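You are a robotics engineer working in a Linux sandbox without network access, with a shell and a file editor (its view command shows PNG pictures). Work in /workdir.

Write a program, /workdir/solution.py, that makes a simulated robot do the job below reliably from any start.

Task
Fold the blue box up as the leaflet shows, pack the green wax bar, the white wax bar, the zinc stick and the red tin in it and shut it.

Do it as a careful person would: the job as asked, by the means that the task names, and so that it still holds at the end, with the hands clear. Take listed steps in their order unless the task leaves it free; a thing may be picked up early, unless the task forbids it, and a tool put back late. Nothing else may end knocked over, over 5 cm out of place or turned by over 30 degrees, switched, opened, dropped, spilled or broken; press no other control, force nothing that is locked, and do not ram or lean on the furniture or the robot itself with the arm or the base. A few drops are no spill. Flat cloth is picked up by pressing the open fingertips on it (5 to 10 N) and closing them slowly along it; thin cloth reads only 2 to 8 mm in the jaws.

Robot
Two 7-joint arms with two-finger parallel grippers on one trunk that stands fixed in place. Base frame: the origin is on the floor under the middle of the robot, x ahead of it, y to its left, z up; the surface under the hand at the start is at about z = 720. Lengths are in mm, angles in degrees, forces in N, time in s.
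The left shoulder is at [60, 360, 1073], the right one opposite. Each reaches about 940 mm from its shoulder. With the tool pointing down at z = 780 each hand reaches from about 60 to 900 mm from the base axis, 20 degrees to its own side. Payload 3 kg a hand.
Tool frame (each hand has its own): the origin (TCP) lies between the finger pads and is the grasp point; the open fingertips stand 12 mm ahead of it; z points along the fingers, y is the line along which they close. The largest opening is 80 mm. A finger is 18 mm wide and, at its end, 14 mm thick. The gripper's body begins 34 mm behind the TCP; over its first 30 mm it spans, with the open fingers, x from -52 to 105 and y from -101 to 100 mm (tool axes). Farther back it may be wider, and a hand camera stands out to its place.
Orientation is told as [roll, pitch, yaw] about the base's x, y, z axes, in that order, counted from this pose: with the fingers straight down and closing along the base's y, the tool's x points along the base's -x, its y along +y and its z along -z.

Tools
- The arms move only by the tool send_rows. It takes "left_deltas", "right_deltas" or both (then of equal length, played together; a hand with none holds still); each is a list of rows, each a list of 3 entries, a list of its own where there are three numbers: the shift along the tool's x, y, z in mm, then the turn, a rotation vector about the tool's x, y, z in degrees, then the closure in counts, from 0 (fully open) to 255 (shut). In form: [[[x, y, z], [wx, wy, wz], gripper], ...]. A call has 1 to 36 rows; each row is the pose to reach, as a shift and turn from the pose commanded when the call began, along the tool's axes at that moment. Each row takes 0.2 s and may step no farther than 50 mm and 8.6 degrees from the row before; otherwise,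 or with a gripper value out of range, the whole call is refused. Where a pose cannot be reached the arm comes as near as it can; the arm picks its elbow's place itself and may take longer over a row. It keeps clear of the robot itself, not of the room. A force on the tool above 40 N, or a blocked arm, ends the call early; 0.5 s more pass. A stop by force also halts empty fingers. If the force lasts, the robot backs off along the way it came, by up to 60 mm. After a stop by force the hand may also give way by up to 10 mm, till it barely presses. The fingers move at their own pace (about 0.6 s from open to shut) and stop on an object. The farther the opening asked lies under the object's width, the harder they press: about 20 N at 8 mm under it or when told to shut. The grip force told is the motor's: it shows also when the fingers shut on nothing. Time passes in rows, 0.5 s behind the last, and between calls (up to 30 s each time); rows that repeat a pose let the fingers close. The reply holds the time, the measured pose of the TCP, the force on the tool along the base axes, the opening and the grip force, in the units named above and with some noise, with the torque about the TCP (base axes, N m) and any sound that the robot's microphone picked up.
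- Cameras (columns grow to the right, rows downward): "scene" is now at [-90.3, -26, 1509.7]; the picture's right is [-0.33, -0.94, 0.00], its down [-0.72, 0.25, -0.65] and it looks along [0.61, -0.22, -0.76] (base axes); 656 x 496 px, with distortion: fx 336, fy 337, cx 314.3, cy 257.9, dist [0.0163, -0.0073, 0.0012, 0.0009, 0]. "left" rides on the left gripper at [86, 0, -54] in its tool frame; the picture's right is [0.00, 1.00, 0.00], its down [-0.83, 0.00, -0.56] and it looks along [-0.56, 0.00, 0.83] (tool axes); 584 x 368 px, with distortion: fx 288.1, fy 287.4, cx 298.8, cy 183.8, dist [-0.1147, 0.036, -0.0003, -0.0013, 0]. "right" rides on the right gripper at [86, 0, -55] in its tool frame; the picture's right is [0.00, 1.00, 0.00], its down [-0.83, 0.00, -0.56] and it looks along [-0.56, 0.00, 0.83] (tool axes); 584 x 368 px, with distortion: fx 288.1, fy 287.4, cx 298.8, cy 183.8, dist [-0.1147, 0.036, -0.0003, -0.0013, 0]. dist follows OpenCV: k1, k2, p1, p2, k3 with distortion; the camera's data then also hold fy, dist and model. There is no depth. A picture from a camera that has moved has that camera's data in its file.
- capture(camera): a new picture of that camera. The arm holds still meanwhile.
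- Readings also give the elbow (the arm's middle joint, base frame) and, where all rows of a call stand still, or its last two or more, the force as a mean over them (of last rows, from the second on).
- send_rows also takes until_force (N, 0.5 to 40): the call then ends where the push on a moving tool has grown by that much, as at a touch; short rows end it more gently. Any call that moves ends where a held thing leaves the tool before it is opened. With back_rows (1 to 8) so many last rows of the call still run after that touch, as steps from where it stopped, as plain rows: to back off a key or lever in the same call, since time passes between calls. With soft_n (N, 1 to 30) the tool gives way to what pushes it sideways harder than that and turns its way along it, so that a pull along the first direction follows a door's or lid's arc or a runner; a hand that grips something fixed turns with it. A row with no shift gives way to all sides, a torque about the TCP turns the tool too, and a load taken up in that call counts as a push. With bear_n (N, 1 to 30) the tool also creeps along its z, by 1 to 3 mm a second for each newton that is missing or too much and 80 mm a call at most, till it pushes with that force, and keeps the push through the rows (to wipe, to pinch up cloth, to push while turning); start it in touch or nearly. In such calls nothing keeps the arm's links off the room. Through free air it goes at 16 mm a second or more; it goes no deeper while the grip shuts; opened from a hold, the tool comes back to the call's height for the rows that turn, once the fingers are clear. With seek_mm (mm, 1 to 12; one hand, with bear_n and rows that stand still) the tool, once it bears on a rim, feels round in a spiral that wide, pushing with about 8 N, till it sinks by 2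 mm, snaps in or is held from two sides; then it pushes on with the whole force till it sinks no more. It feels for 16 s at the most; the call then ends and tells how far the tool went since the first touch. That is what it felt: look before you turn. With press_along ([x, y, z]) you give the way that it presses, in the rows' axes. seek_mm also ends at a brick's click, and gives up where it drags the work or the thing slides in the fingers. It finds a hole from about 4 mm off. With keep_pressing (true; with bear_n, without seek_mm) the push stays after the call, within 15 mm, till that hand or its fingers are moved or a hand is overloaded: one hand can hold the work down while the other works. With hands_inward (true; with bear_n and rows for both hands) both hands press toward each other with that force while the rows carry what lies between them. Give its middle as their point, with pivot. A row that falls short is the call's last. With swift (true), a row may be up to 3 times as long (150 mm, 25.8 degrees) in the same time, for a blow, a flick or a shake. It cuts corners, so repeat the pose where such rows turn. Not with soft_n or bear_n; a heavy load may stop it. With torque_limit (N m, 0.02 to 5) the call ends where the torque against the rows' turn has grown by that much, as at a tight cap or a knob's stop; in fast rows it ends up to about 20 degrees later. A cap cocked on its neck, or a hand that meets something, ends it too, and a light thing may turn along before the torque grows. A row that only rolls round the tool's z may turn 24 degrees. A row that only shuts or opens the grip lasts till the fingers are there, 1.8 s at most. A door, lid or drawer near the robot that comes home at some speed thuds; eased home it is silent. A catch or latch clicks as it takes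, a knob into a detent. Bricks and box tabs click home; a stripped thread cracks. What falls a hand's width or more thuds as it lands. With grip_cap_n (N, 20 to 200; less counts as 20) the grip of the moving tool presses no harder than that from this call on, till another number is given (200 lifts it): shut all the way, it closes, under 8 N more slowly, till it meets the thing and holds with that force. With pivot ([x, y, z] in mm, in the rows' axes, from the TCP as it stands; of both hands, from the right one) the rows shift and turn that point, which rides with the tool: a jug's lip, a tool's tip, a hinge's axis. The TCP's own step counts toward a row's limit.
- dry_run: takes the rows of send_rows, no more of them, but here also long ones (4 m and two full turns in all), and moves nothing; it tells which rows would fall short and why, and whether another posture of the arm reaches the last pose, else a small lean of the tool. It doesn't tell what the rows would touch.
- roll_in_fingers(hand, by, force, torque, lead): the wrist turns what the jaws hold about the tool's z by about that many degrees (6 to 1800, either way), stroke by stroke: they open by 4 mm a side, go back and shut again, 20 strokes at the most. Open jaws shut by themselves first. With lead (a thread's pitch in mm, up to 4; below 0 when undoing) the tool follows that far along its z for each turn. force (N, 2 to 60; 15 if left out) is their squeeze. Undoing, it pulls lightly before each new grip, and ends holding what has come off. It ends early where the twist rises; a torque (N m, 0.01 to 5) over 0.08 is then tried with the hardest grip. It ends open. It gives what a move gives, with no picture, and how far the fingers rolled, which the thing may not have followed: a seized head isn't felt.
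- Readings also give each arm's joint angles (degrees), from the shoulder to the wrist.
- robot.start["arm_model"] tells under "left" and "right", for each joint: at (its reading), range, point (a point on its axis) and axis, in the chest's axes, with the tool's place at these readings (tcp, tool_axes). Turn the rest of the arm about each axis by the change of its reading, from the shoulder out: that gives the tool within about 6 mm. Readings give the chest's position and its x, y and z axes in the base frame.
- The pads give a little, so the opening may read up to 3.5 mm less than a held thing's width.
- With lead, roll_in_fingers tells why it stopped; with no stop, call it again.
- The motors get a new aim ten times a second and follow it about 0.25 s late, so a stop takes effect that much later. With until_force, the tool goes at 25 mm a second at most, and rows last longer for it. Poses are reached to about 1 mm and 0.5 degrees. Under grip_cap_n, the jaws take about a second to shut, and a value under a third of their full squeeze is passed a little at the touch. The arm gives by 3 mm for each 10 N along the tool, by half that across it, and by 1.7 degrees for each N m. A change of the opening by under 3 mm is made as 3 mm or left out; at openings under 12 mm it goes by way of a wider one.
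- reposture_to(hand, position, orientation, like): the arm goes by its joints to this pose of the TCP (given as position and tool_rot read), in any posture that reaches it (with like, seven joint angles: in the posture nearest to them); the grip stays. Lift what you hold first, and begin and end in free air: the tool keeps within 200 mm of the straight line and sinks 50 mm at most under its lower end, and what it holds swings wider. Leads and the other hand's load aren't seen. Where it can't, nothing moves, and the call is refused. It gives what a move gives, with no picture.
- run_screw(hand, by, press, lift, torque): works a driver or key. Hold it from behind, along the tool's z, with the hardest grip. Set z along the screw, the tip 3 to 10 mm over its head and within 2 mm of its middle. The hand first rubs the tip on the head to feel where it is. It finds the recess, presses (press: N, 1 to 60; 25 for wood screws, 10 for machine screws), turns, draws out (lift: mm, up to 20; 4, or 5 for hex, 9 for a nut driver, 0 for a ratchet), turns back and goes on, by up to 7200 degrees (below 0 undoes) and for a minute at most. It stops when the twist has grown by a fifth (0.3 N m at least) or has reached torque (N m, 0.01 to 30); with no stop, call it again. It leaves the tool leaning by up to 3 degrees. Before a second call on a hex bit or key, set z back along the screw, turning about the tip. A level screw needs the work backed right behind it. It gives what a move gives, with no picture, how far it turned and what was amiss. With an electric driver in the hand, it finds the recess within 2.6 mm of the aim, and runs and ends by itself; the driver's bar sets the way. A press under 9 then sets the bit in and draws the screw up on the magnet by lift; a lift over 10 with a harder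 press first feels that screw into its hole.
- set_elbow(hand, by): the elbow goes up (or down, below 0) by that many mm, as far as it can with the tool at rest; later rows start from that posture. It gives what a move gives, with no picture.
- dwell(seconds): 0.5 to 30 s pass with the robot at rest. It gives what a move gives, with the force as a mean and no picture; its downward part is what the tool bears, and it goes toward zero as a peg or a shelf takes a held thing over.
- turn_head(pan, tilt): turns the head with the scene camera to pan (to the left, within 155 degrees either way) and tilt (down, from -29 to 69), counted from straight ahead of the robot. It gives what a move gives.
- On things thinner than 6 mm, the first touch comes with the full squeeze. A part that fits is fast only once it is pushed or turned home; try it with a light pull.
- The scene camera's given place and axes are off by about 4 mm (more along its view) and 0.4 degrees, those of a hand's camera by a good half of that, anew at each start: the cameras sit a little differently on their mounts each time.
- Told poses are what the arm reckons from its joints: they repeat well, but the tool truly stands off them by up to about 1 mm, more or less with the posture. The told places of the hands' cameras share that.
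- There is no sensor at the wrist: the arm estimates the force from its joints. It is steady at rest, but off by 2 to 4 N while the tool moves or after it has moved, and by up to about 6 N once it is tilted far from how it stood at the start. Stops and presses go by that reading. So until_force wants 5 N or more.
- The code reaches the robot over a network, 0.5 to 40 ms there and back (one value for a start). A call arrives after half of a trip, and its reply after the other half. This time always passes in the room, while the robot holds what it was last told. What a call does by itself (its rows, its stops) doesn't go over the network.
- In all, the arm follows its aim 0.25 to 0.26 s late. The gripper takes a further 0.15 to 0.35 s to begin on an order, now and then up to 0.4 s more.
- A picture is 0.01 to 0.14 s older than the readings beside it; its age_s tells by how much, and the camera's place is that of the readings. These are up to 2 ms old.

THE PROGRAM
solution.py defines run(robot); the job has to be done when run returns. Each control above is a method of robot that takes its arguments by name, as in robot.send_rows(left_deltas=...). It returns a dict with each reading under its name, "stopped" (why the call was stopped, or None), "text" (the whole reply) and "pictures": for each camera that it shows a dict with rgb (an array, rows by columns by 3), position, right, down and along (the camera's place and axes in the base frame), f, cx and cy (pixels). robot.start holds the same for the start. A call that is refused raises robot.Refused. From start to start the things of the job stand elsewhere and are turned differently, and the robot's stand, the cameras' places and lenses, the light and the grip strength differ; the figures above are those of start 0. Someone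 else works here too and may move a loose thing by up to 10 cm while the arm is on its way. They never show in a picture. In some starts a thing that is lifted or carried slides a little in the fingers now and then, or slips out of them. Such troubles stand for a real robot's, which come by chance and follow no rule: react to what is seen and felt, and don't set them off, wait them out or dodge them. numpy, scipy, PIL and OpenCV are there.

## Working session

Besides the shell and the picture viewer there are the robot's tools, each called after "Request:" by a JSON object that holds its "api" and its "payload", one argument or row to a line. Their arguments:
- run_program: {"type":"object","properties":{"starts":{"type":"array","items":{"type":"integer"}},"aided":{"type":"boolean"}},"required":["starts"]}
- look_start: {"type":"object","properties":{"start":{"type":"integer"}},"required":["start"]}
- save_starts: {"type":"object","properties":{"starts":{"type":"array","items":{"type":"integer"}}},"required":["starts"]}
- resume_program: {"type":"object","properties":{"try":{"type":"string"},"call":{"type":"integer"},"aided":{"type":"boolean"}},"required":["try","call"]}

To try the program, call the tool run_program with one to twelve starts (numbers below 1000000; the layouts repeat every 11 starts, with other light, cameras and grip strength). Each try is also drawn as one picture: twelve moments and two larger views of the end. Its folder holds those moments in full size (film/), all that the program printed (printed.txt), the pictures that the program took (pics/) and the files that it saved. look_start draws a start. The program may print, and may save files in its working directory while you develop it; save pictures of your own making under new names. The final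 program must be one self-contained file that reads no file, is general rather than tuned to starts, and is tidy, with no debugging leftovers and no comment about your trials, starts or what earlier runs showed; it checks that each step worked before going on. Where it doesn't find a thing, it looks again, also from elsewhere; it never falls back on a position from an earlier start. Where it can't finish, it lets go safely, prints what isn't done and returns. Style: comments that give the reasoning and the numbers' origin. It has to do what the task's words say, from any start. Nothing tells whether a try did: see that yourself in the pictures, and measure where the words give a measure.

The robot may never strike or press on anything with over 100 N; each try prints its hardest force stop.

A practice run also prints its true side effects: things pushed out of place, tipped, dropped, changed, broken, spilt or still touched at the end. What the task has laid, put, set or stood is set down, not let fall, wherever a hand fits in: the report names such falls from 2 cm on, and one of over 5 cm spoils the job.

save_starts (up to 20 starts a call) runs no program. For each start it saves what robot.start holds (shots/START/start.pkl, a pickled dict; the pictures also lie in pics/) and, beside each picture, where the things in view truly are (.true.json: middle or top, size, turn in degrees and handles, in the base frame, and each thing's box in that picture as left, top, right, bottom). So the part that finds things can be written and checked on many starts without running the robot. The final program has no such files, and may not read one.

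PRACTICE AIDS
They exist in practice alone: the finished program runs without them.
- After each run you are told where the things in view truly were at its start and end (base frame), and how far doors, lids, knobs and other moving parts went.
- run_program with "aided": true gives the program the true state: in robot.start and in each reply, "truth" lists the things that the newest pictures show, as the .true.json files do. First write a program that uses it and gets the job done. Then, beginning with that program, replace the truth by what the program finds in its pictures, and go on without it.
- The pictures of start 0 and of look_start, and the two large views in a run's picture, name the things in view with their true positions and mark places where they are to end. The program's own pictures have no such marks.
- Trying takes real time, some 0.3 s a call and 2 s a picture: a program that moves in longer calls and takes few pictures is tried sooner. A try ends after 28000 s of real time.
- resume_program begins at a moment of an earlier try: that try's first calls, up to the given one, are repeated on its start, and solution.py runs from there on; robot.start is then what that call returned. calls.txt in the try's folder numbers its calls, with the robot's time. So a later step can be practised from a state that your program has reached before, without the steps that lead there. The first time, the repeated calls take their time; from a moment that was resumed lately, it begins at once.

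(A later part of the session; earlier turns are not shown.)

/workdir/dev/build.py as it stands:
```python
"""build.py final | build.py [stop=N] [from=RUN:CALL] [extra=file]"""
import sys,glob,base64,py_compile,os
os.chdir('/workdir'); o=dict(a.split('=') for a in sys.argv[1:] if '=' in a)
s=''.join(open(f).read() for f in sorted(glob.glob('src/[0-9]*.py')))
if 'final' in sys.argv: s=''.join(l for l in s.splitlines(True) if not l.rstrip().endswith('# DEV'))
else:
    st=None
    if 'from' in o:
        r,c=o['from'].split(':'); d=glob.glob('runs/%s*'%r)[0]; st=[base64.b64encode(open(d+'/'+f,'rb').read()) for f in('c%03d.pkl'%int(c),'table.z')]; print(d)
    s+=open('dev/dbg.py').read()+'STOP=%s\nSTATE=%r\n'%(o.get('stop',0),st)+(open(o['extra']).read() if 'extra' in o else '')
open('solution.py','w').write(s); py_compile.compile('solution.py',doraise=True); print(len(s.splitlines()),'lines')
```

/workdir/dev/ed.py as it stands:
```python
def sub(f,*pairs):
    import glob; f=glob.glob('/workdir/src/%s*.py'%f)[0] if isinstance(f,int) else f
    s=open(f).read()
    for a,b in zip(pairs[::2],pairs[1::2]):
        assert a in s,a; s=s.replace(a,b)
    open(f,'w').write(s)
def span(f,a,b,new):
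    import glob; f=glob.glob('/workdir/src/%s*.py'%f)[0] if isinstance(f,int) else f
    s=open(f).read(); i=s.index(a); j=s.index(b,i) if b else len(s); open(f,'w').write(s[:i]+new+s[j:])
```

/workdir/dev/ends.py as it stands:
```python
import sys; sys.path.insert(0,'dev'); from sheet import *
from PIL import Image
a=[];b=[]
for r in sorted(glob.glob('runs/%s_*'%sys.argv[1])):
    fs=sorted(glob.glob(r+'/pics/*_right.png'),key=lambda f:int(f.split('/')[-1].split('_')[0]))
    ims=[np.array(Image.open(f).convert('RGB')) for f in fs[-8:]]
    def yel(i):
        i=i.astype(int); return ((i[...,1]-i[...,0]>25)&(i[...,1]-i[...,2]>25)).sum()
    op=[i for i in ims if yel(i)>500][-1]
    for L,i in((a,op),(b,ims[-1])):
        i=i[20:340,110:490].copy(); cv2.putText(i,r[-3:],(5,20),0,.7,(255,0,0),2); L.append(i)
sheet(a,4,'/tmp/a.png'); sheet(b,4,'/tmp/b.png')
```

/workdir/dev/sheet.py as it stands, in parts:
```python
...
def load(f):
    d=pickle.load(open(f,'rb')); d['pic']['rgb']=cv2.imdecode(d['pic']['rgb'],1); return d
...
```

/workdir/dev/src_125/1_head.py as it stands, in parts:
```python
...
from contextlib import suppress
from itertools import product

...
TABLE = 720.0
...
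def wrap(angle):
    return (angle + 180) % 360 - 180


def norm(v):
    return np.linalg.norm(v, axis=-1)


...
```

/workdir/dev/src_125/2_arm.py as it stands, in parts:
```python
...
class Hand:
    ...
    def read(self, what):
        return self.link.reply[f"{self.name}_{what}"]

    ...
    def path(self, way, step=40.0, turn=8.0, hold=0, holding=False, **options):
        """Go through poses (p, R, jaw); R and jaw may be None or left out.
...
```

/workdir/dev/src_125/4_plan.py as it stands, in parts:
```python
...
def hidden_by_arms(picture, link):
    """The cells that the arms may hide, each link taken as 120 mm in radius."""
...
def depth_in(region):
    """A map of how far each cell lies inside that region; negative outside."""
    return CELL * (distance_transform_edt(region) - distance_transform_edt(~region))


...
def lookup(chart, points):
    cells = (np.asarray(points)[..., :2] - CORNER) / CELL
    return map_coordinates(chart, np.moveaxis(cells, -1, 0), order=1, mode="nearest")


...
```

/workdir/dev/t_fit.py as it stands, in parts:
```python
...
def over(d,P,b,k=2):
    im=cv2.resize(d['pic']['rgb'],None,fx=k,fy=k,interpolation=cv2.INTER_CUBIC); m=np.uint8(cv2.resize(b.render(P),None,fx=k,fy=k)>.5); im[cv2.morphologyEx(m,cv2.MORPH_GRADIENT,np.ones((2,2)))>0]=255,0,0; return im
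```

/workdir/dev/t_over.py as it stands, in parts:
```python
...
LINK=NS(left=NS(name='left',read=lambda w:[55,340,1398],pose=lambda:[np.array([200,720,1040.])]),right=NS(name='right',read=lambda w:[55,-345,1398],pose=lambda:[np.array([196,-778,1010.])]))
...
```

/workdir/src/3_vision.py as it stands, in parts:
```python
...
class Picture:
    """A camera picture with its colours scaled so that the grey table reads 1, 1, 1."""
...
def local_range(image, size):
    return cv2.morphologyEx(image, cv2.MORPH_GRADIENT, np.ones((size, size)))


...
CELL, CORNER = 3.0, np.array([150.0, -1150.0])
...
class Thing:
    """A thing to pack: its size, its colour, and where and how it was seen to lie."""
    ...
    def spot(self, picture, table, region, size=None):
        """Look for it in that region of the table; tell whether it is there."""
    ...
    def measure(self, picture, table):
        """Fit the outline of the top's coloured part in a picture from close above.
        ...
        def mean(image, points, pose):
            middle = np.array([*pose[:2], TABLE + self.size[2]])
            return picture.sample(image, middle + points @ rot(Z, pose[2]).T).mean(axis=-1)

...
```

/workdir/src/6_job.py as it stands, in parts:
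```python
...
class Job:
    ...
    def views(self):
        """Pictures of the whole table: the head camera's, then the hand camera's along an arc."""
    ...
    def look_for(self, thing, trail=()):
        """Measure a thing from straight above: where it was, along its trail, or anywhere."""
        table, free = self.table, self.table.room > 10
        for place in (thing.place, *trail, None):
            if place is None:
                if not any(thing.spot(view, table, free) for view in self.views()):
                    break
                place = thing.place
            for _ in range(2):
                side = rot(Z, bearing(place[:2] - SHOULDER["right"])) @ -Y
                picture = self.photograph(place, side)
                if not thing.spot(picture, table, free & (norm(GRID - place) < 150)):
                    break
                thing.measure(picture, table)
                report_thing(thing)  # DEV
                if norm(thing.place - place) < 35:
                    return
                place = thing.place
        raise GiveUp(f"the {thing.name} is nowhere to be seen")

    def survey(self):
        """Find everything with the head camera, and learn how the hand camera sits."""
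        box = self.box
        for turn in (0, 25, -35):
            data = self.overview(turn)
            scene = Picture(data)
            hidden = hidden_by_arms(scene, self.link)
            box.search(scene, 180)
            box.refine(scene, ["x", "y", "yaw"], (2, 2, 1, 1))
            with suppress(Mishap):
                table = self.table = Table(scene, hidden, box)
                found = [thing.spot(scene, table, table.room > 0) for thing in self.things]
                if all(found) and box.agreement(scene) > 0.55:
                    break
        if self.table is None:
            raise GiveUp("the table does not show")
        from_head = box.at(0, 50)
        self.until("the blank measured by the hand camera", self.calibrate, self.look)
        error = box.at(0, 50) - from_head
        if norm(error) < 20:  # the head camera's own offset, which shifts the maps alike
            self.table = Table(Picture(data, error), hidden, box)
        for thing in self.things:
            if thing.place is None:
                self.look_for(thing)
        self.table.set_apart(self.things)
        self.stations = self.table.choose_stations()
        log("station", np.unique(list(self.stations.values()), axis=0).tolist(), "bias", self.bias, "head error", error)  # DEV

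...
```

```bash
cd /workdir && python3 - <<'E'
exec(open('dev/ed.py').read())
sub(1,'from itertools import product','from itertools import chain, product')
sub(6,'''        for place in (thing.place, *trail, None):
            if place is None:
                if not any(thing.spot(view, table, free) for view in self.views()):
                    break
                place = thing.place
            for _ in range(2):
''','''        known = [] if thing.place is None else [thing.place, *trail]
        sightings = (thing.place for view in self.views() if thing.spot(view, table, free))
        for place in chain(known, sightings):
            for _ in range(2):
''','''                found = [thing.spot(scene, table, table.room > 0) for thing in self.things]
''','''                free = table.room > 0
                # The arms are as white as the one bar.
                found = [thing.spot(scene, table, free & ~(hidden & (thing.colour == "white")))
                         for thing in self.things]
''')
E
python3 - <<'E'
import sys; sys.path.insert(0,'dev')
from t_over import *
R=pickle.load(open('/tmp/over.pkl','rb')); o={}
for x in R:
    f=x['f']; d=json.load(open(f[:-4]+'.json')); d['rgb']=cv2.imread(f)[...,::-1]; P=Picture(d)
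    h=depth_in(~hidden_by_arms(P,LINK)); o.setdefault(int(f.split('start')[1].split('/')[0])%11,[]).append(int(lookup(h,[x['white'][2]])[0]))
print({k:(min(v),max(v)) for k,v in sorted(o.items())})
# extremes of the right and scene cameras among the saved starts
rows=[]
for s in range(2000,2160):
    r=[s]
    for cam in ('right','scene'):
        i=cv2.imread('shots/%d/pics/000_%s.png'%(s,cam)).astype(np.float32); g=i.mean(2)
        noise=np.median(abs(g-cv2.GaussianBlur(g,(0,0),1.5)))/g.mean()*100
        a=local_range(g,2); b=local_range(g,7); m=b>60
        sharp=np.percentile((a/np.maximum(b,1))[m],90)
        d=json.load(open('shots/%d/pics/000_%s.json'%(s,cam))); d['rgb']=i[...,::-1]; sc=((i[...,::-1]+4)/Picture(d).rgb)[0,0]
        r+=[g.mean(),noise,sharp,sc[0]/sc[2]]
    rows.append(r)
A=np.array(rows)
for k,n in enumerate('Rmean Rnoise Rsharp Rcast Smean Snoise Ssharp Scast'.split(),1):
    o=A[A[:,k].argsort()]; print(n,' '.join('%d(%d):%.2f'%(r[0],r[0]%11,r[k]) for r in (*o[:3],*o[-3:])))
E
```

```text
{0: (430, 436), 1: (435, 445), 2: (495, 505), 3: (484, 502), 4: (425, 440), 5: (418, 433), 6: (448, 463), 7: (543, 559), 8: (527, 544), 9: (314, 340), 10: (555, 574)}
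Rmean 2023(10):76.58 2032(8):88.11 2097(7):92.36 2105(4):154.91 2014(1):155.47 2142(8):159.40
Rnoise 2122(10):0.41 2127(4):0.41 2088(9):0.43 2052(6):1.43 2107(6):1.43 2004(2):1.50
Rsharp 2095(5):0.39 2025(1):0.42 2053(7):0.42 2084(5):0.68 2060(3):0.68 2128(5):0.70
Rcast 2114(2):0.84 2124(1):0.88 2012(10):0.90 2144(10):1.19 2006(4):1.22 2129(6):1.28
Smean 2150(5):94.70 2089(10):104.16 2016(3):105.73 2017(4):143.43 2122(10):145.31 2075(7):146.38
Snoise 2068(0):0.55 2119(7):0.55 2093(3):0.61 2026(2):1.72 2111(10):1.76 2150(5):1.91
Ssharp 2041(6):0.52 2053(7):0.52 2126(3):0.52 2000(9):0.66 2120(8):0.67 2118(6):0.67
Scast 2114(2):0.88 2072(4):0.91 2007(5):0.91 2031(7):1.25 2141(7):1.28 2066(9):1.30
```

```bash
cd /workdir && python3 dev/build.py final && awk 'length>100' solution.py; grep -c DEV solution.py; python3 -m pyflakes solution.py 2>&1 | head; python3 -c "import solution; print('ok')"; diff dev/final_125.py solution.py | grep -c '^[<>]'; cp solution.py dev/final_126.py; rm -rf dev/src_126; cp -r src dev/src_126; grep -n "def look_for" -A 20 solution.py; python3 dev/ends.py 125
```

```text
1769 lines
0
python3.13: No module named pyflakes
ok
42
1215:    def look_for(self, thing, trail=()):
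1216-        """Measure a thing from straight above: where it was, along its trail, or anywhere."""
1217-        table, free = self.table, self.table.room > 10
1218-        known = [] if thing.place is None else [thing.place, *trail]
1219-        sightings = (thing.place for view in self.views() if thing.spot(view, table, free))
1220-        for place in chain(known, sightings):
1221-            for _ in range(2):
1222-                side = rot(Z, bearing(place[:2] - SHOULDER["right"])) @ -Y
1223-                picture = self.photograph(place, side)
1224-                if not thing.spot(picture, table, free & (norm(GRID - place) < 150)):
1225-                    break
1226-                thing.measure(picture, table)
1227-                if norm(thing.place - place) < 35:
1228-                    return
1229-                place = thing.place
1230-        raise GiveUp(f"the {thing.name} is nowhere to be seen")
1231-
1232-    def survey(self):
1233-        """Find everything with the head camera, and learn how the hand camera sits."""
1234-        box = self.box
1235-        for turn in (0, 25, -35):
```

View /tmp/b.png

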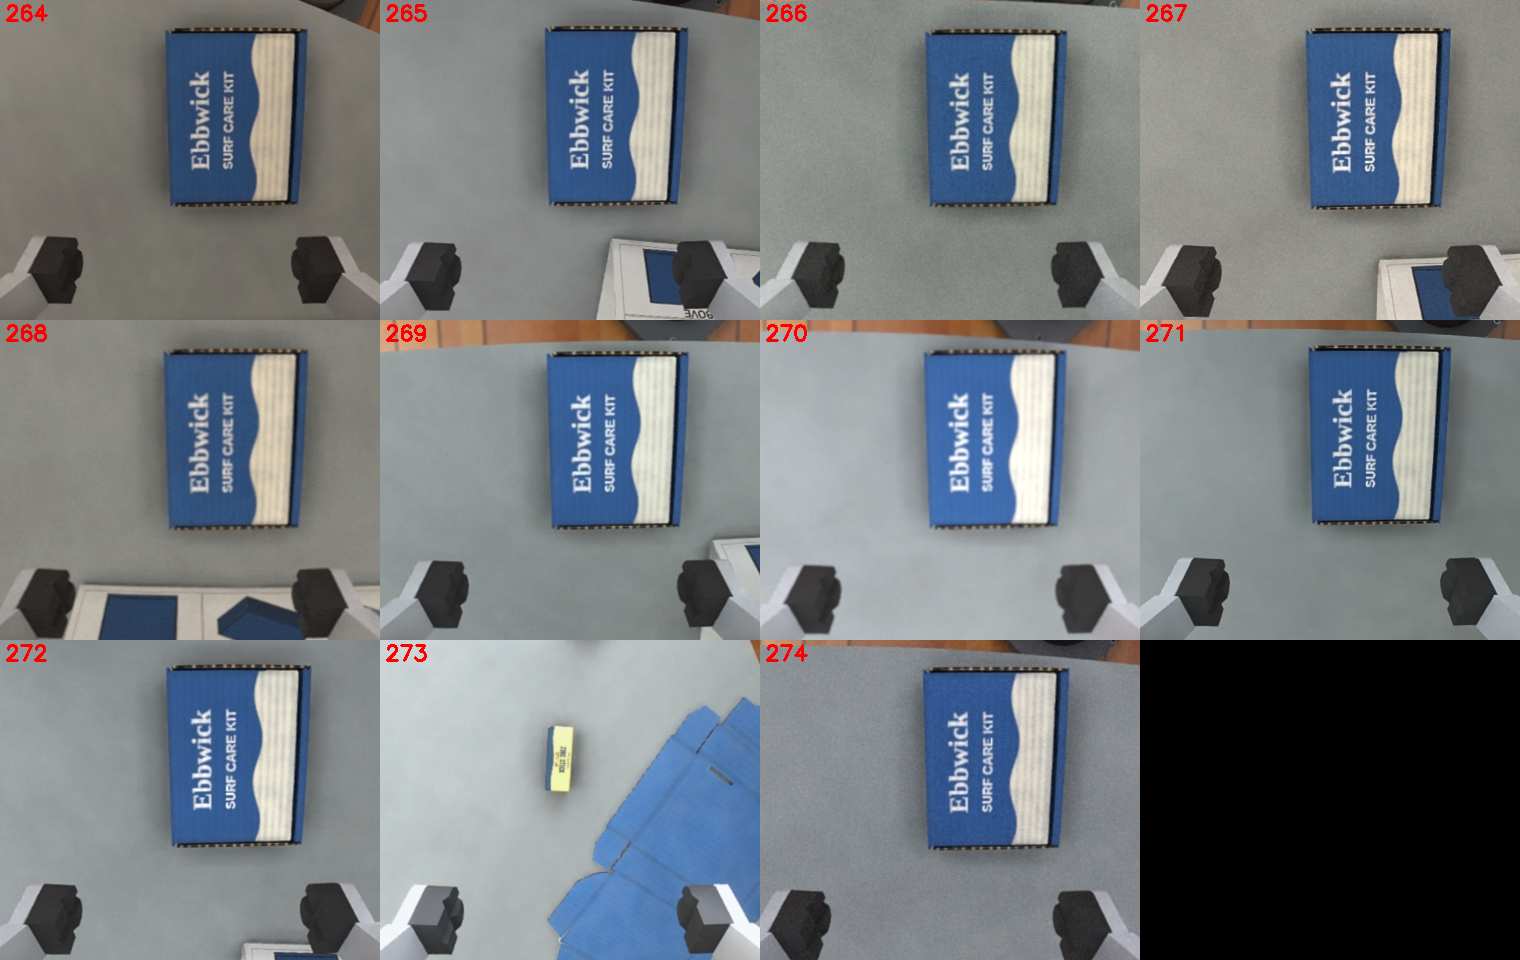

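```bash
cd /workdir && cat > dev/t_meas.py <<'E'
import glob,json,sys,pickle,types
sys.path.insert(0,'dev'); from sheet import load
for f in sorted(glob.glob(sys.argv[1]+'/[1-4]*.py')): exec(open(f).read())
cv2.setNumThreads(1); o={}; ag=[]
for f in sorted(glob.glob('runs/118_*/d*_hand.pkl')):
    d=load(f); P=Picture(d['pic'],d['bias']); CORNER=P.eye[:2]-150
    GRID=np.stack(np.meshgrid(CORNER[0]+np.arange(0,300,CELL),CORNER[1]+np.arange(0,300,CELL),[TABLE],indexing='ij'),-1)[:,:,0]
    table=types.SimpleNamespace(edge=np.ones(GRID.shape[:2]))
    for t in [Thing("green wax bar",(75,48,24),"green"),Thing("white wax bar",(75,48,24),"white"),Thing("zinc stick",(70,27,26),"yellow"),Thing("red tin",(48,48,22),"red")]:
        r=d['truth'].get(t.name)
        if not r or norm(P.eye[:2]-r['centre'][:2])>40: continue
        assert t.spot(P,table,norm(GRID-r['centre'])<60); t.measure(P,table)
        o.setdefault(t.colour,[]).append([norm(t.place[:2]-r['centre'][:2]),abs(wrap(2*(t.yaw-r['yaw']))/2)*(not t.round)])
np.set_printoptions(precision=1,suppress=True)
for k,v in o.items(): v=np.array(v); print(sys.argv[1],k,len(v),'mm',np.percentile(v[:,0],[50,90,100]),'deg',np.percentile(v[:,1],[50,90,100]))
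E
python3 dev/t_meas.py dev/src_125 > /tmp/o1 2>&1 & python3 dev/t_meas.py src > /tmp/o2 2>&1; wait; cat /tmp/o1 /tmp/o2
```

```text
Traceback (most recent call last):
  File "/workdir/dev/t_meas.py", line 12, in <module>
    assert t.spot(P,table,norm(GRID-r['centre'])<60); t.measure(P,table)
           ~~~~~~^^^^^^^^^^^^^^^^^^^^^^^^^^^^^^^^^^^
AssertionError
Traceback (most recent call last):
  File "/workdir/dev/t_meas.py", line 12, in <module>
    assert t.spot(P,table,norm(GRID-r['centre'])<60); t.measure(P,table)
           ~~~~~~^^^^^^^^^^^^^^^^^^^^^^^^^^^^^^^^^^^
AssertionError
```

```bash
cd /workdir && python3 - <<'E'
s=open('dev/t_meas.py').read()
s=s.replace("        assert t.spot(P,table,norm(GRID-r['centre'])<60); t.measure(P,table)\n","        if not t.spot(P,table,norm(GRID-r['centre'])<60): ag.append((f==sorted(glob.glob(f.rsplit('/',1)[0]+'/d*_hand.pkl'))[-1],f[14:],t.colour)); continue\n        t.measure(P,table)\n")
s+="print('not seen: in the last (lid shut) picture',sum(a[0] for a in ag),'others',[a[1:] for a in ag if not a[0]])\n"
open('dev/t_meas.py','w').write(s)
E
python3 dev/t_meas.py dev/src_125 > /tmp/o1 2>&1 & cd /workdir; python3 dev/t_meas.py src > /tmp/o2 2>&1; wait; cat /tmp/o1 /tmp/o2; cmp solution.py dev/final_126.py && echo same
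```

```text
dev/src_125 green 29 mm [0.9 2.  2.4] deg [0.3 0.6 0.9]
dev/src_125 white 24 mm [0.8 1.4 1.5] deg [0.2 0.9 1.1]
dev/src_125 yellow 38 mm [0.9 1.5 2. ] deg [0.3 0.6 0.9]
dev/src_125 red 16 mm [0.8 1.  1.1] deg [0. 0. 0.]
not seen: in the last (lid shut) picture 3 others []
src green 29 mm [0.9 1.9 2.4] deg [0.3 0.6 0.9]
src white 24 mm [0.9 1.4 1.5] deg [0.2 0.9 1.1]
src yellow 38 mm [0.7 1.2 2. ] deg [0.4 0.7 1. ]
src red 16 mm [0.8 1.  1.1] deg [0. 0. 0.]
not seen: in the last (lid shut) picture 3 others []
same
```

Request:
{"api": "run_program", "payload": {
  "starts": [273,2023,2142,2105,2004,2095,2129,2114,2150,2075,2066,2014]
}}

```text
start 273: the program ran to its end; ended at 1579 s after 819 calls; force stops 1, the hardest at 45 N; side effects: none; picture: runs/134_start273/film.png
truly, at the start (base frame, mm): blue box middle [463.0, -449.0, 721.0], turned -60.0 degrees; green wax bar middle [517.0, -91.0, 732.0], turned -121.0 degrees; blue box inside top [465.0, -448.0, 723.0], turned -60.0 degrees; white wax bar middle [526.0, -208.0, 732.0], turned -75.0 degrees; zinc stick middle [601.0, -627.0, 733.0], turned 60.0 degrees; red tin middle [497.0, -765.0, 731.0], turned -70.0 degrees; leaflet middle [784.0, -52.0, 853.0], turned -98.0 degrees; blue box front wall middle [386.0, -493.0, 721.0], turned to -0.0 degrees (shut 90.0, open 0.0); blue box wall top middle [366.0, -505.0, 721.0], turned to -0.0 degrees (shut 90.0, open 0.0); blue box inner wall middle [347.0, -516.0, 721.0], turned to -0.0 degrees (shut 90.0, open 0.0); blue box right front ear middle [441.0, -590.0, 721.0], turned to 0.0 degrees (shut 90.0, open 0.0); blue box right side middle [519.0, -545.0, 721.0], turned to 0.0 degrees (shut 90.0, open 0.0);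 blue box left front ear middle [330.0, -398.0, 721.0], turned to -0.0 degrees (shut 90.0, open 0.0); blue box left side middle [407.0, -353.0, 721.0], turned to 0.0 degrees (shut 90.0, open 0.0); blue box back wall middle [540.0, -404.0, 721.0], turned to -0.0 degrees (shut 90.0, open 0.0); blue box right back ear middle [595.0, -500.0, 721.0], turned to 0.0 degrees (shut 90.0, open 0.0)
truly, at the end (base frame, mm): blue box inside top [499.0, -246.0, 723.0], turned -165.0 degrees; blue box lid middle [500.0, -251.0, 760.0], turned to 93.8 degrees (shut 90.0, open 0.0); blue box back wall middle [516.0, -312.0, 741.0], turned to 86.8 degrees (shut 90.0, open 0.0); blue box left lid wing middle [583.0, -226.0, 745.0], turned to 92.4 degrees (shut 90.0, open 0.0); blue box left side middle [586.0, -220.0, 741.0], turned to 91.0 degrees (shut 90.0, open 0.0); blue box wall top middle [481.0, -180.0, 761.0], turned to 88.4 degrees (shut 90.0, open 0.0); blue box lid flap middle [483.0, -188.0, 744.0], turned to 85.5 degrees (shut 90.0, open 0.0); blue box inner wall middle [482.0, -184.0, 742.0], turned to 90.5 degrees (shut 90.0, open 0.0); blue box right lid wing middle [415.0, -271.0, 745.0], turned to 89.8 degrees (shut 90.0, open 0.0); blue box front wall middle [480.0, -177.0, 741.0], turned to 89.2 degrees (shut 90.0, open 0.0); blue box right side middle [410.0, -268.0, 741.0], turned to 89.4 degrees (shut 90.0, open 0.0); leaflet middle [784.0, -52.0, 853.0], turned -98.0 degrees
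truly, parts that move: blue box front wall turns from 90 (shut) to 0 (open) degrees: -0 at the start, -0.1 to 91.2 on the way, 89.2 at the end; blue box wall top turns from 90 (shut) to 0 (open) degrees: -0 at the start, -0 to 98.8 on the way, 88.4 at the end; blue box inner wall turns from 90 (shut) to 0 (open) degrees: -0 at the start, -0.5 to 109.7 on the way, 90.5 at the end; blue box right front ear turns from 90 (shut) to 0 (open) degrees: 0 at the start, -32.4 to 152.8 on the way, 89.5 at the end; blue box right side turns from 90 (shut) to 0 (open) degrees: 0 at the start, 0 to 149.3 on the way, 89.4 at the end; blue box left front ear turns from 90 (shut) to 0 (open) degrees: -0 at the start, -56.1 to 150.9 on the way, 89.5 at the end; blue box left side turns from 90 (shut) to 0 (open) degrees: 0 at the start, 0 to 155.8 on the way, 91 at the end; blue box back wall turns from 90 (shut) to 0 (open) degrees: -0 at the start, -0.4 to 90.8 on the way, 86.8 at the end
Sliding the box: stopped in row 31 (right hand): the force on the tool changed by as much as was asked; the commanded pose now lies on the row's line, as far along as the tool got
Getting the left side folded up: stopped in row 1 (right hand): the force on the tool passed its limit at 45 N (the readings are from after the stop); the commanded pose is now the measured one
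The box is folded, packed and shut.

start 2023: the program ran to its end; ended at 1300 s after 682 calls; force stops 0; side effects: none; picture: runs/134_start2023/film.png
truly, at the start (base frame, mm): blue box middle [713.0, -192.0, 721.0], turned 91.0 degrees; green wax bar middle [488.0, 2.0, 732.0], turned 103.0 degrees; blue box inside top [711.0, -192.0, 723.0], turned 91.0 degrees; white wax bar middle [650.0, 38.0, 732.0], turned 30.0 degrees; zinc stick middle [650.0, -586.0, 733.0], turned 127.0 degrees; red tin middle [799.0, -470.0, 731.0], turned 125.0 degrees; blue box right lid wing middle [537.0, -92.0, 721.0], turned to 0.0 degrees (shut 90.0, open 0.0); blue box right back ear middle [624.0, -82.0, 721.0], turned to 0.0 degrees (shut 90.0, open 0.0); blue box left lid wing middle [539.0, -295.0, 721.0], turned to 0.0 degrees (shut 90.0, open 0.0); blue box lid flap middle [461.0, -194.0, 721.0], turned to 0.0 degrees (shut 90.0, open 0.0); blue box lid middle [541.0, -194.0, 721.0], turned to 0.0 degrees (shut 90.0, open 0.0); blue box right side middle [712.0, -81.0, 721.0], turned to 0.0 degrees (shut 90.0, open 0.0); blue box left back ear middle [626.0, -304.0, 721.0], turned to 0.0 degrees (shut 90.0, open 0.0); blue box back wall middle [624.0, -193.0, 721.0], turned to -0.0 degrees (shut 90.0, open 0.0); blue box left side middle [714.0, -303.0, 721.0], turned to 0.0 degrees (shut 90.0, open 0.0); blue box right front ear middle [802.0, -80.0, 721.0], turned to 0.0 degrees (shut 90.0, open 0.0)
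truly, at the end (base frame, mm): blue box middle [557.0, -197.0, 721.0], turned -168.0 degrees; green wax bar middle [606.0, -174.0, 735.0], turned 102.0 degrees; blue box inside top [557.0, -198.0, 723.0], turned -168.0 degrees; white wax bar middle [504.0, -196.0, 735.0], turned 102.0 degrees; red tin middle [554.0, -184.0, 734.0], turned 154.0 degrees; blue box lid middle [558.0, -204.0, 760.0], turned to 93.4 degrees (shut 90.0, open 0.0); blue box left back ear middle [639.0, -246.0, 741.0], turned to 89.2 degrees (shut 90.0, open 0.0); blue box back wall middle [572.0, -265.0, 741.0], turned to 86.7 degrees (shut 90.0, open 0.0); blue box left lid wing middle [642.0, -183.0, 746.0], turned to 94.5 degrees (shut 90.0, open 0.0); blue box left side middle [646.0, -177.0, 741.0], turned to 89.7 degrees (shut 90.0, open 0.0); blue box wall top middle [543.0, -132.0, 761.0], turned to 87.5 degrees (shut 90.0, open 0.0); blue box right back ear middle [503.0, -276.0, 741.0], turned to 89.2 degrees (shut 90.0, open 0.0); blue box lid flap middle [545.0, -140.0, 745.0], turned to 85.8 degrees (shut 90.0, open 0.0); blue box inner wall middle [544.0, -136.0, 742.0], turned to 91.5 degrees (shut 90.0, open 0.0); blue box left front ear middle [609.0, -118.0, 741.0], turned to 89.5 degrees (shut 90.0, open 0.0); blue box right lid wing middle [473.0, -219.0, 746.0], turned to 89.9 degrees (shut 90.0, open 0.0)
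truly, parts that move: blue box right lid wing turns from 90 (shut) to 0 (open) degrees: 0 at the start, 0 to 152.7 on the way, 89.9 at the end; blue box right back ear turns from 90 (shut) to 0 (open) degrees: 0 at the start, -28.2 to 157.8 on the way, 89.2 at the end; blue box left lid wing turns from 90 (shut) to 0 (open) degrees: 0 at the start, 0 to 159.6 on the way, 94.5 at the end; blue box lid flap turns from 90 (shut) to 0 (open) degrees: 0 at the start, 0 to 103.9 on the way, 85.8 at the end; blue box lid turns from 90 (shut) to 0 (open) degrees: 0 at the start, -0.3 to 93.4 on the way, 93.4 at the end; blue box right side turns from 90 (shut) to 0 (open) degrees: 0 at the start, 0 to 148.1 on the way, 89.4 at the end; blue box left back ear turns from 90 (shut) to 0 (open) degrees: 0 at the start, -52.6 to 159 on the way, 89.2 at the end; blue box back wall turns from 90 (shut) to 0 (open) degrees: -0 at the start, -0.5 to 90.8 on the way, 86.7 at the end
The box is folded, packed and shut.

start 2142: the program ran to its end; ended at 1269 s after 664 calls; force stops 0; side effects: none; picture: runs/134_start2142/film.png
truly, at the start (base frame, mm): blue box middle [637.0, -303.0, 721.0], turned -91.0 degrees; green wax bar middle [463.0, -51.0, 732.0], turned 23.0 degrees; blue box inside top [639.0, -303.0, 723.0], turned -91.0 degrees; white wax bar middle [595.0, -18.0, 732.0], turned -58.0 degrees; zinc stick middle [639.0, -587.0, 733.0], turned 74.0 degrees; red tin middle [644.0, -488.0, 731.0], turned 134.0 degrees; blue box right front ear middle [545.0, -412.0, 721.0], turned to 0.0 degrees (shut 90.0, open 0.0); blue box right side middle [635.0, -414.0, 721.0], turned to 0.0 degrees (shut 90.0, open 0.0); blue box inner wall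 middle [503.0, -301.0, 721.0], turned to 0.0 degrees (shut 90.0, open 0.0); blue box left front ear middle [550.0, -191.0, 721.0], turned to 0.0 degrees (shut 90.0, open 0.0); blue box wall top middle [526.0, -301.0, 721.0], turned to -0.0 degrees (shut 90.0, open 0.0); blue box front wall middle [548.0, -301.0, 721.0], turned to -0.0 degrees (shut 90.0, open 0.0); blue box left side middle [640.0, -192.0, 721.0], turned to 0.0 degrees (shut 90.0, open 0.0); blue box right back ear middle [723.0, -416.0, 721.0], turned to 0.0 degrees (shut 90.0, open 0.0); leaflet middle [820.0, 121.0, 853.0], turned -78.0 degrees; blue box back wall middle [726.0, -305.0, 721.0], turned to -0.0 degrees (shut 90.0, open 0.0)
truly, at the end (base frame, mm): blue box middle [539.0, -208.0, 721.0], turned -163.0 degrees; green wax bar middle [585.0, -180.0, 735.0], turned -72.0 degrees; blue box inside top [539.0, -209.0, 723.0], turned -163.0 degrees; white wax bar middle [486.0, -213.0, 735.0], turned -72.0 degrees; red tin middle [537.0, -196.0, 734.0], turned 163.0 degrees; blue box lid middle [541.0, -214.0, 760.0], turned to 93.6 degrees (shut 90.0, open 0.0); blue box left back ear middle [625.0, -250.0, 741.0], turned to 89.8 degrees (shut 90.0, open 0.0); blue box back wall middle [560.0, -275.0, 741.0], turned to 86.8 degrees (shut 90.0, open 0.0); blue box left lid wing middle [622.0, -186.0, 746.0], turned to 93.2 degrees (shut 90.0, open 0.0); blue box left side middle [626.0, -180.0, 741.0], turned to 89.7 degrees (shut 90.0, open 0.0); blue box wall top middle [519.0, -145.0, 761.0], turned to 87.9 degrees (shut 90.0, open 0.0); blue box right back ear middle [492.0, -291.0, 741.0], turned to 89.4 degrees (shut 90.0, open 0.0); blue box lid flap middle [521.0, -152.0, 744.0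], turned to 85.7 degrees (shut 90.0, open 0.0); blue box inner wall middle [520.0, -148.0, 742.0], turned to 91.1 degrees (shut 90.0, open 0.0); blue box left front ear middle [583.0, -124.0, 741.0], turned to 89.5 degrees (shut 90.0, open 0.0); blue box right lid wing middle [457.0, -238.0, 746.0], turned to 89.6 degrees (shut 90.0, open 0.0)
truly, parts that move: blue box right front ear turns from 90 (shut) to 0 (open) degrees: 0 at the start, -20.5 to 150.4 on the way, 89.5 at the end; blue box right side turns from 90 (shut) to 0 (open) degrees: 0 at the start, 0 to 145.2 on the way, 89 at the end; blue box inner wall turns from 90 (shut) to 0 (open) degrees: 0 at the start, -0.2 to 106.8 on the way, 91.1 at the end; blue box left front ear turns from 90 (shut) to 0 (open) degrees: 0 at the start, -39.6 to 148.7 on the way, 89.5 at the end; blue box wall top turns from 90 (shut) to 0 (open) degrees: -0 at the start, -0 to 98.6 on the way, 87.9 at the end; blue box front wall turns from 90 (shut) to 0 (open) degrees: -0 at the start, -0.1 to 91.3 on the way, 89.2 at the end; blue box left side turns from 90 (shut) to 0 (open) degrees: 0 at the start, 0 to 151.2 on the way, 89.7 at the end; blue box right back ear turns from 90 (shut) to 0 (open) degrees: 0 at the start, -21 to 153.8 on the way, 89.4 at the end
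The box is folded, packed and shut.

start 2105: the program ran to its end; ended at 1627 s after 823 calls; force stops 0; side effects: none; picture: runs/134_start2105/film.png
truly, at the start (base frame, mm): blue box middle [501.0, -463.0, 721.0], turned -111.0 degrees; green wax bar middle [592.0, -187.0, 732.0], turned 119.0 degrees; blue box inside top [503.0, -464.0, 723.0], turned -111.0 degrees; white wax bar middle [540.0, -80.0, 732.0], turned 147.0 degrees; zinc stick middle [641.0, -709.0, 733.0], turned -55.0 degrees; red tin middle [435.0, -691.0, 731.0], turned 151.0 degrees; blue box right front ear middle [378.0, -535.0, 721.0], turned to 0.0 degrees (shut 90.0, open 0.0); blue box right side middle [461.0, -567.0, 721.0], turned to 0.0 degrees (shut 90.0, open 0.0); blue box front wall middle [418.0, -432.0, 721.0], turned to -0.0 degrees (shut 90.0, open 0.0); blue box wall top middle [397.0, -424.0, 721.0], turned to -0.0 degrees (shut 90.0, open 0.0); blue box inner wall middle [376.0, -416.0, 721.0], turned to 0.0 degrees (shut 90.0, open 0.0); blue box right back ear middle [544.0, -598.0, 721.0], turned to 0.0 degrees (shut 90.0, open 0.0); blue box back wall middle [584.0, -495.0, 721.0], turned to -0.0 degrees (shut 90.0, open 0.0); blue box left front ear middle [456.0, -328.0, 721.0], turned to 0.0 degrees (shut 90.0, open 0.0); leaflet middle [826.0, -149.0, 853.0], turned -87.0 degrees; blue box left side middle [541.0, -359.0, 721.0], turned to 0.0 degrees (shut 90.0, open 0.0)
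truly, at the end (base frame, mm): blue box middle [547.0, -202.0, 721.0], turned -178.0 degrees; green wax bar middle [599.0, -189.0, 735.0], turned 92.0 degrees; blue box inside top [547.0, -204.0, 723.0], turned -178.0 degrees; white wax bar middle [494.0, -194.0, 735.0], turned 92.0 degrees; blue box lid middle [547.0, -209.0, 760.0], turned to 93.7 degrees (shut 90.0, open 0.0); blue box left back ear middle [619.0, -265.0, 741.0], turned to 89.2 degrees (shut 90.0, open 0.0); blue box back wall middle [550.0, -272.0, 741.0], turned to 86.8 degrees (shut 90.0, open 0.0); blue box left lid wing middle [633.0, -203.0, 746.0], turned to 92.8 degrees (shut 90.0, open 0.0); blue box left side middle [638.0, -198.0, 741.0], turned to 89.6 degrees (shut 90.0, open 0.0); blue box wall top middle [544.0, -136.0, 761.0], turned to 88.2 degrees (shut 90.0, open 0.0); blue box lid flap middle [544.0, -144.0, 744.0], turned to 85.6 degrees (shut 90.0, open 0.0); blue box inner wall middle [544.0, -140.0, 742.0], turned to 90.7 degrees (shut 90.0, open 0.0); blue box left front ear middle [611.0, -133.0, 741.0], turned to 89.5 degrees (shut 90.0, open 0.0); blue box right lid wing middle [460.0, -210.0, 745.0], turned to 89.5 degrees (shut 90.0, open 0.0); blue box front wall middle [544.0, -133.0, 741.0], turned to 89.2 degrees (shut 90.0, open 0.0); blue box right side middle [455.0, -206.0, 741.0], turned to 89.7 degrees (shut 90.0, open 0.0)
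truly, parts that move: blue box right front ear turns from 90 (shut) to 0 (open) degrees: 0 at the start, -30 to 150.9 on the way, 89.5 at the end; blue box right side turns from 90 (shut) to 0 (open) degrees: 0 at the start, 0 to 148.7 on the way, 89.7 at the end; blue box front wall turns from 90 (shut) to 0 (open) degrees: -0 at the start, -0.1 to 91.4 on the way, 89.2 at the end; blue box wall top turns from 90 (shut) to 0 (open) degrees: -0 at the start, -0 to 98.4 on the way, 88.2 at the end; blue box inner wall turns from 90 (shut) to 0 (open) degrees: 0 at the start, -0.7 to 108.7 on the way, 90.7 at the end; blue box right back ear turns from 90 (shut) to 0 (open) degrees: 0 at the start, -30.7 to 158.5 on the way, 89.2 at the end; blue box back wall turns from 90 (shut) to 0 (open) degrees: -0 at the start, -0.5 to 90.8 on the way, 86.8 at the end; blue box left front ear turns from 90 (shut) to 0 (open) degrees: 0 at the start, -30.2 to 147.6 on the way, 89.5 at the end
Getting the white wax bar out of the way: the fingers met something beside the white wax bar
The box is folded, packed and shut.

start 2004: the program ran to its end; ended at 1279 s after 675 calls; force stops 1, the hardest at 45 N; side effects: none; picture: runs/134_start2004/film.png
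truly, at the start (base frame, mm): blue box middle [616.0, -222.0, 721.0], turned -62.0 degrees; green wax bar middle [422.0, -23.0, 732.0], turned 138.0 degrees; blue box inside top [617.0, -222.0, 723.0], turned -62.0 degrees; white wax bar middle [563.0, -27.0, 732.0], turned 36.0 degrees; zinc stick middle [600.0, -482.0, 733.0], turned -62.0 degrees; red tin middle [665.0, -444.0, 731.0], turned 94.0 degrees; blue box left back ear middle [641.0, -83.0, 721.0], turned to 0.0 degrees (shut 90.0, open 0.0); blue box left side middle [564.0, -124.0, 721.0], turned to 0.0 degrees (shut 90.0, open 0.0); blue box left lid wing middle [722.0, -51.0, 721.0], turned to 0.0 degrees (shut 90.0, open 0.0); blue box back wall middle [694.0, -181.0, 721.0], turned to -0.0 degrees (shut 90.0, open 0.0); blue box left front ear middle [484.0, -167.0, 721.0], turned to 0.0 degrees (shut 90.0, open 0.0); blue box lid middle [768.0, -142.0, 721.0], turned to 0.0 degrees (shut 90.0, open 0.0); blue box inner wall middle [497.0, -285.0, 721.0], turned to 0.0 degrees (shut 90.0, open 0.0); blue box wall top middle [517.0, -275.0, 721.0], turned to -0.0 degrees (shut 90.0, open 0.0); blue box lid flap middle [838.0, -104.0, 721.0], turned to 0.0 degrees (shut 90.0, open 0.0); blue box front wall middle [537.0, -264.0, 721.0], turned to -0.0 degrees (shut 90.0, open 0.0)
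truly, at the end (base frame, mm): blue box middle [531.0, -200.0, 721.0], turned -164.0 degrees; blue box inside top [532.0, -202.0, 723.0], turned -164.0 degrees; white wax bar middle [479.0, -204.0, 735.0], turned 106.0 degrees; red tin middle [529.0, -190.0, 734.0], turned 121.0 degrees; blue box lid middle [533.0, -207.0, 760.0], turned to 93.3 degrees (shut 90.0, open 0.0); blue box left back ear middle [616.0, -245.0, 741.0], turned to 89.2 degrees (shut 90.0, open 0.0); blue box back wall middle [551.0, -268.0, 741.0], turned to 86.7 degrees (shut 90.0, open 0.0); blue box left lid wing middle [616.0, -181.0, 746.0], turned to 92.2 degrees (shut 90.0, open 0.0); blue box left side middle [620.0, -175.0, 741.0], turned to 89.0 degrees (shut 90.0, open 0.0); blue box wall top middle [513.0, -137.0, 761.0], turned to 87.1 degrees (shut 90.0, open 0.0); blue box lid flap middle [516.0, -145.0, 745.0], turned to 85.9 degrees (shut 90.0, open 0.0); blue box right back ear middle [482.0, -283.0, 741.0], turned to 89.2 degrees (shut 90.0, open 0.0); blue box inner wall middle [514.0, -141.0, 742.0], turned to 91.9 degrees (shut 90.0, open 0.0); blue box right lid wing middle [449.0, -229.0, 746.0], turned to 89.0 degrees (shut 90.0, open 0.0); blue box front wall middle [513.0, -134.0, 741.0], turned to 89.2 degrees (shut 90.0, open 0.0); blue box right side middle [443.0, -225.0, 741.0], turned to 89.0 degrees (shut 90.0, open 0.0)
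truly, parts that move: blue box left back ear turns from 90 (shut) to 0 (open) degrees: 0 at the start, -28.1 to 157.8 on the way, 89.2 at the end; blue box left side turns from 90 (shut) to 0 (open) degrees: 0 at the start, 0 to 148.1 on the way, 89 at the end; blue box left lid wing turns from 90 (shut) to 0 (open) degrees: 0 at the start, 0 to 155.9 on the way, 92.2 at the end; blue box back wall turns from 90 (shut) to 0 (open) degrees: -0 at the start, -0.5 to 90.8 on the way, 86.7 at the end; blue box left front ear turns from 90 (shut) to 0 (open) degrees: 0 at the start, -27.8 to 150.8 on the way, 89.5 at the end; blue box lid turns from 90 (shut) to 0 (open) degrees: 0 at the start, -0.1 to 93.3 on the way, 93.3 at the end; blue box inner wall turns from 90 (shut) to 0 (open) degrees: 0 at the start, 0 to 113.5 on the way, 91.9 at the end; blue box wall top turns from 90 (shut) to 0 (open) degrees: -0 at the start, -0 to 98.3 on the way, 87.1 at the end
Getting the left side folded up: stopped in row 1 (right hand): the force on the tool passed its limit at 45 N (the readings are from after the stop); the commanded pose is now the measured one
The box is folded, packed and shut.

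start 2095: the program ran to its end; ended at 1321 s after 690 calls; force stops 0; side effects: none; picture: runs/134_start2095/film.png
truly, at the start (base frame, mm): blue box middle [623.0, -259.0, 721.0], turned -90.0 degrees; green wax bar middle [567.0, 66.0, 732.0], turned 90.0 degrees; blue box inside top [624.0, -259.0, 723.0], turned -90.0 degrees; white wax bar middle [502.0, -65.0, 732.0], turned 173.0 degrees; zinc stick middle [599.0, -562.0, 733.0], turned -116.0 degrees; red tin middle [683.0, -492.0, 731.0], turned -135.0 degrees; leaflet middle [710.0, 154.0, 853.0], turned -79.0 degrees; blue box left front ear middle [533.0, -148.0, 721.0], turned to 0.0 degrees (shut 90.0, open 0.0); blue box left side middle [623.0, -148.0, 721.0], turned to 0.0 degrees (shut 90.0, open 0.0); blue box right front ear middle [533.0, -370.0, 721.0], turned to 0.0 degrees (shut 90.0, open 0.0); blue box left back ear middle [711.0, -148.0, 721.0], turned to 0.0 degrees (shut 90.0, open 0.0); blue box inner wall middle [489.0, -259.0, 721.0], turned to 0.0 degrees (shut 90.0, open 0.0); blue box right side middle [623.0, -370.0, 721.0], turned to 0.0 degrees (shut 90.0, open 0.0); blue box wall top middle [511.0, -259.0, 721.0], turned to -0.0 degrees (shut 90.0, open 0.0); blue box front wall middle [534.0, -259.0, 721.0], turned to -0.0 degrees (shut 90.0, open 0.0); blue box left lid wing middle [797.0, -158.0, 721.0], turned to 0.0 degrees (shut 90.0, open 0.0)
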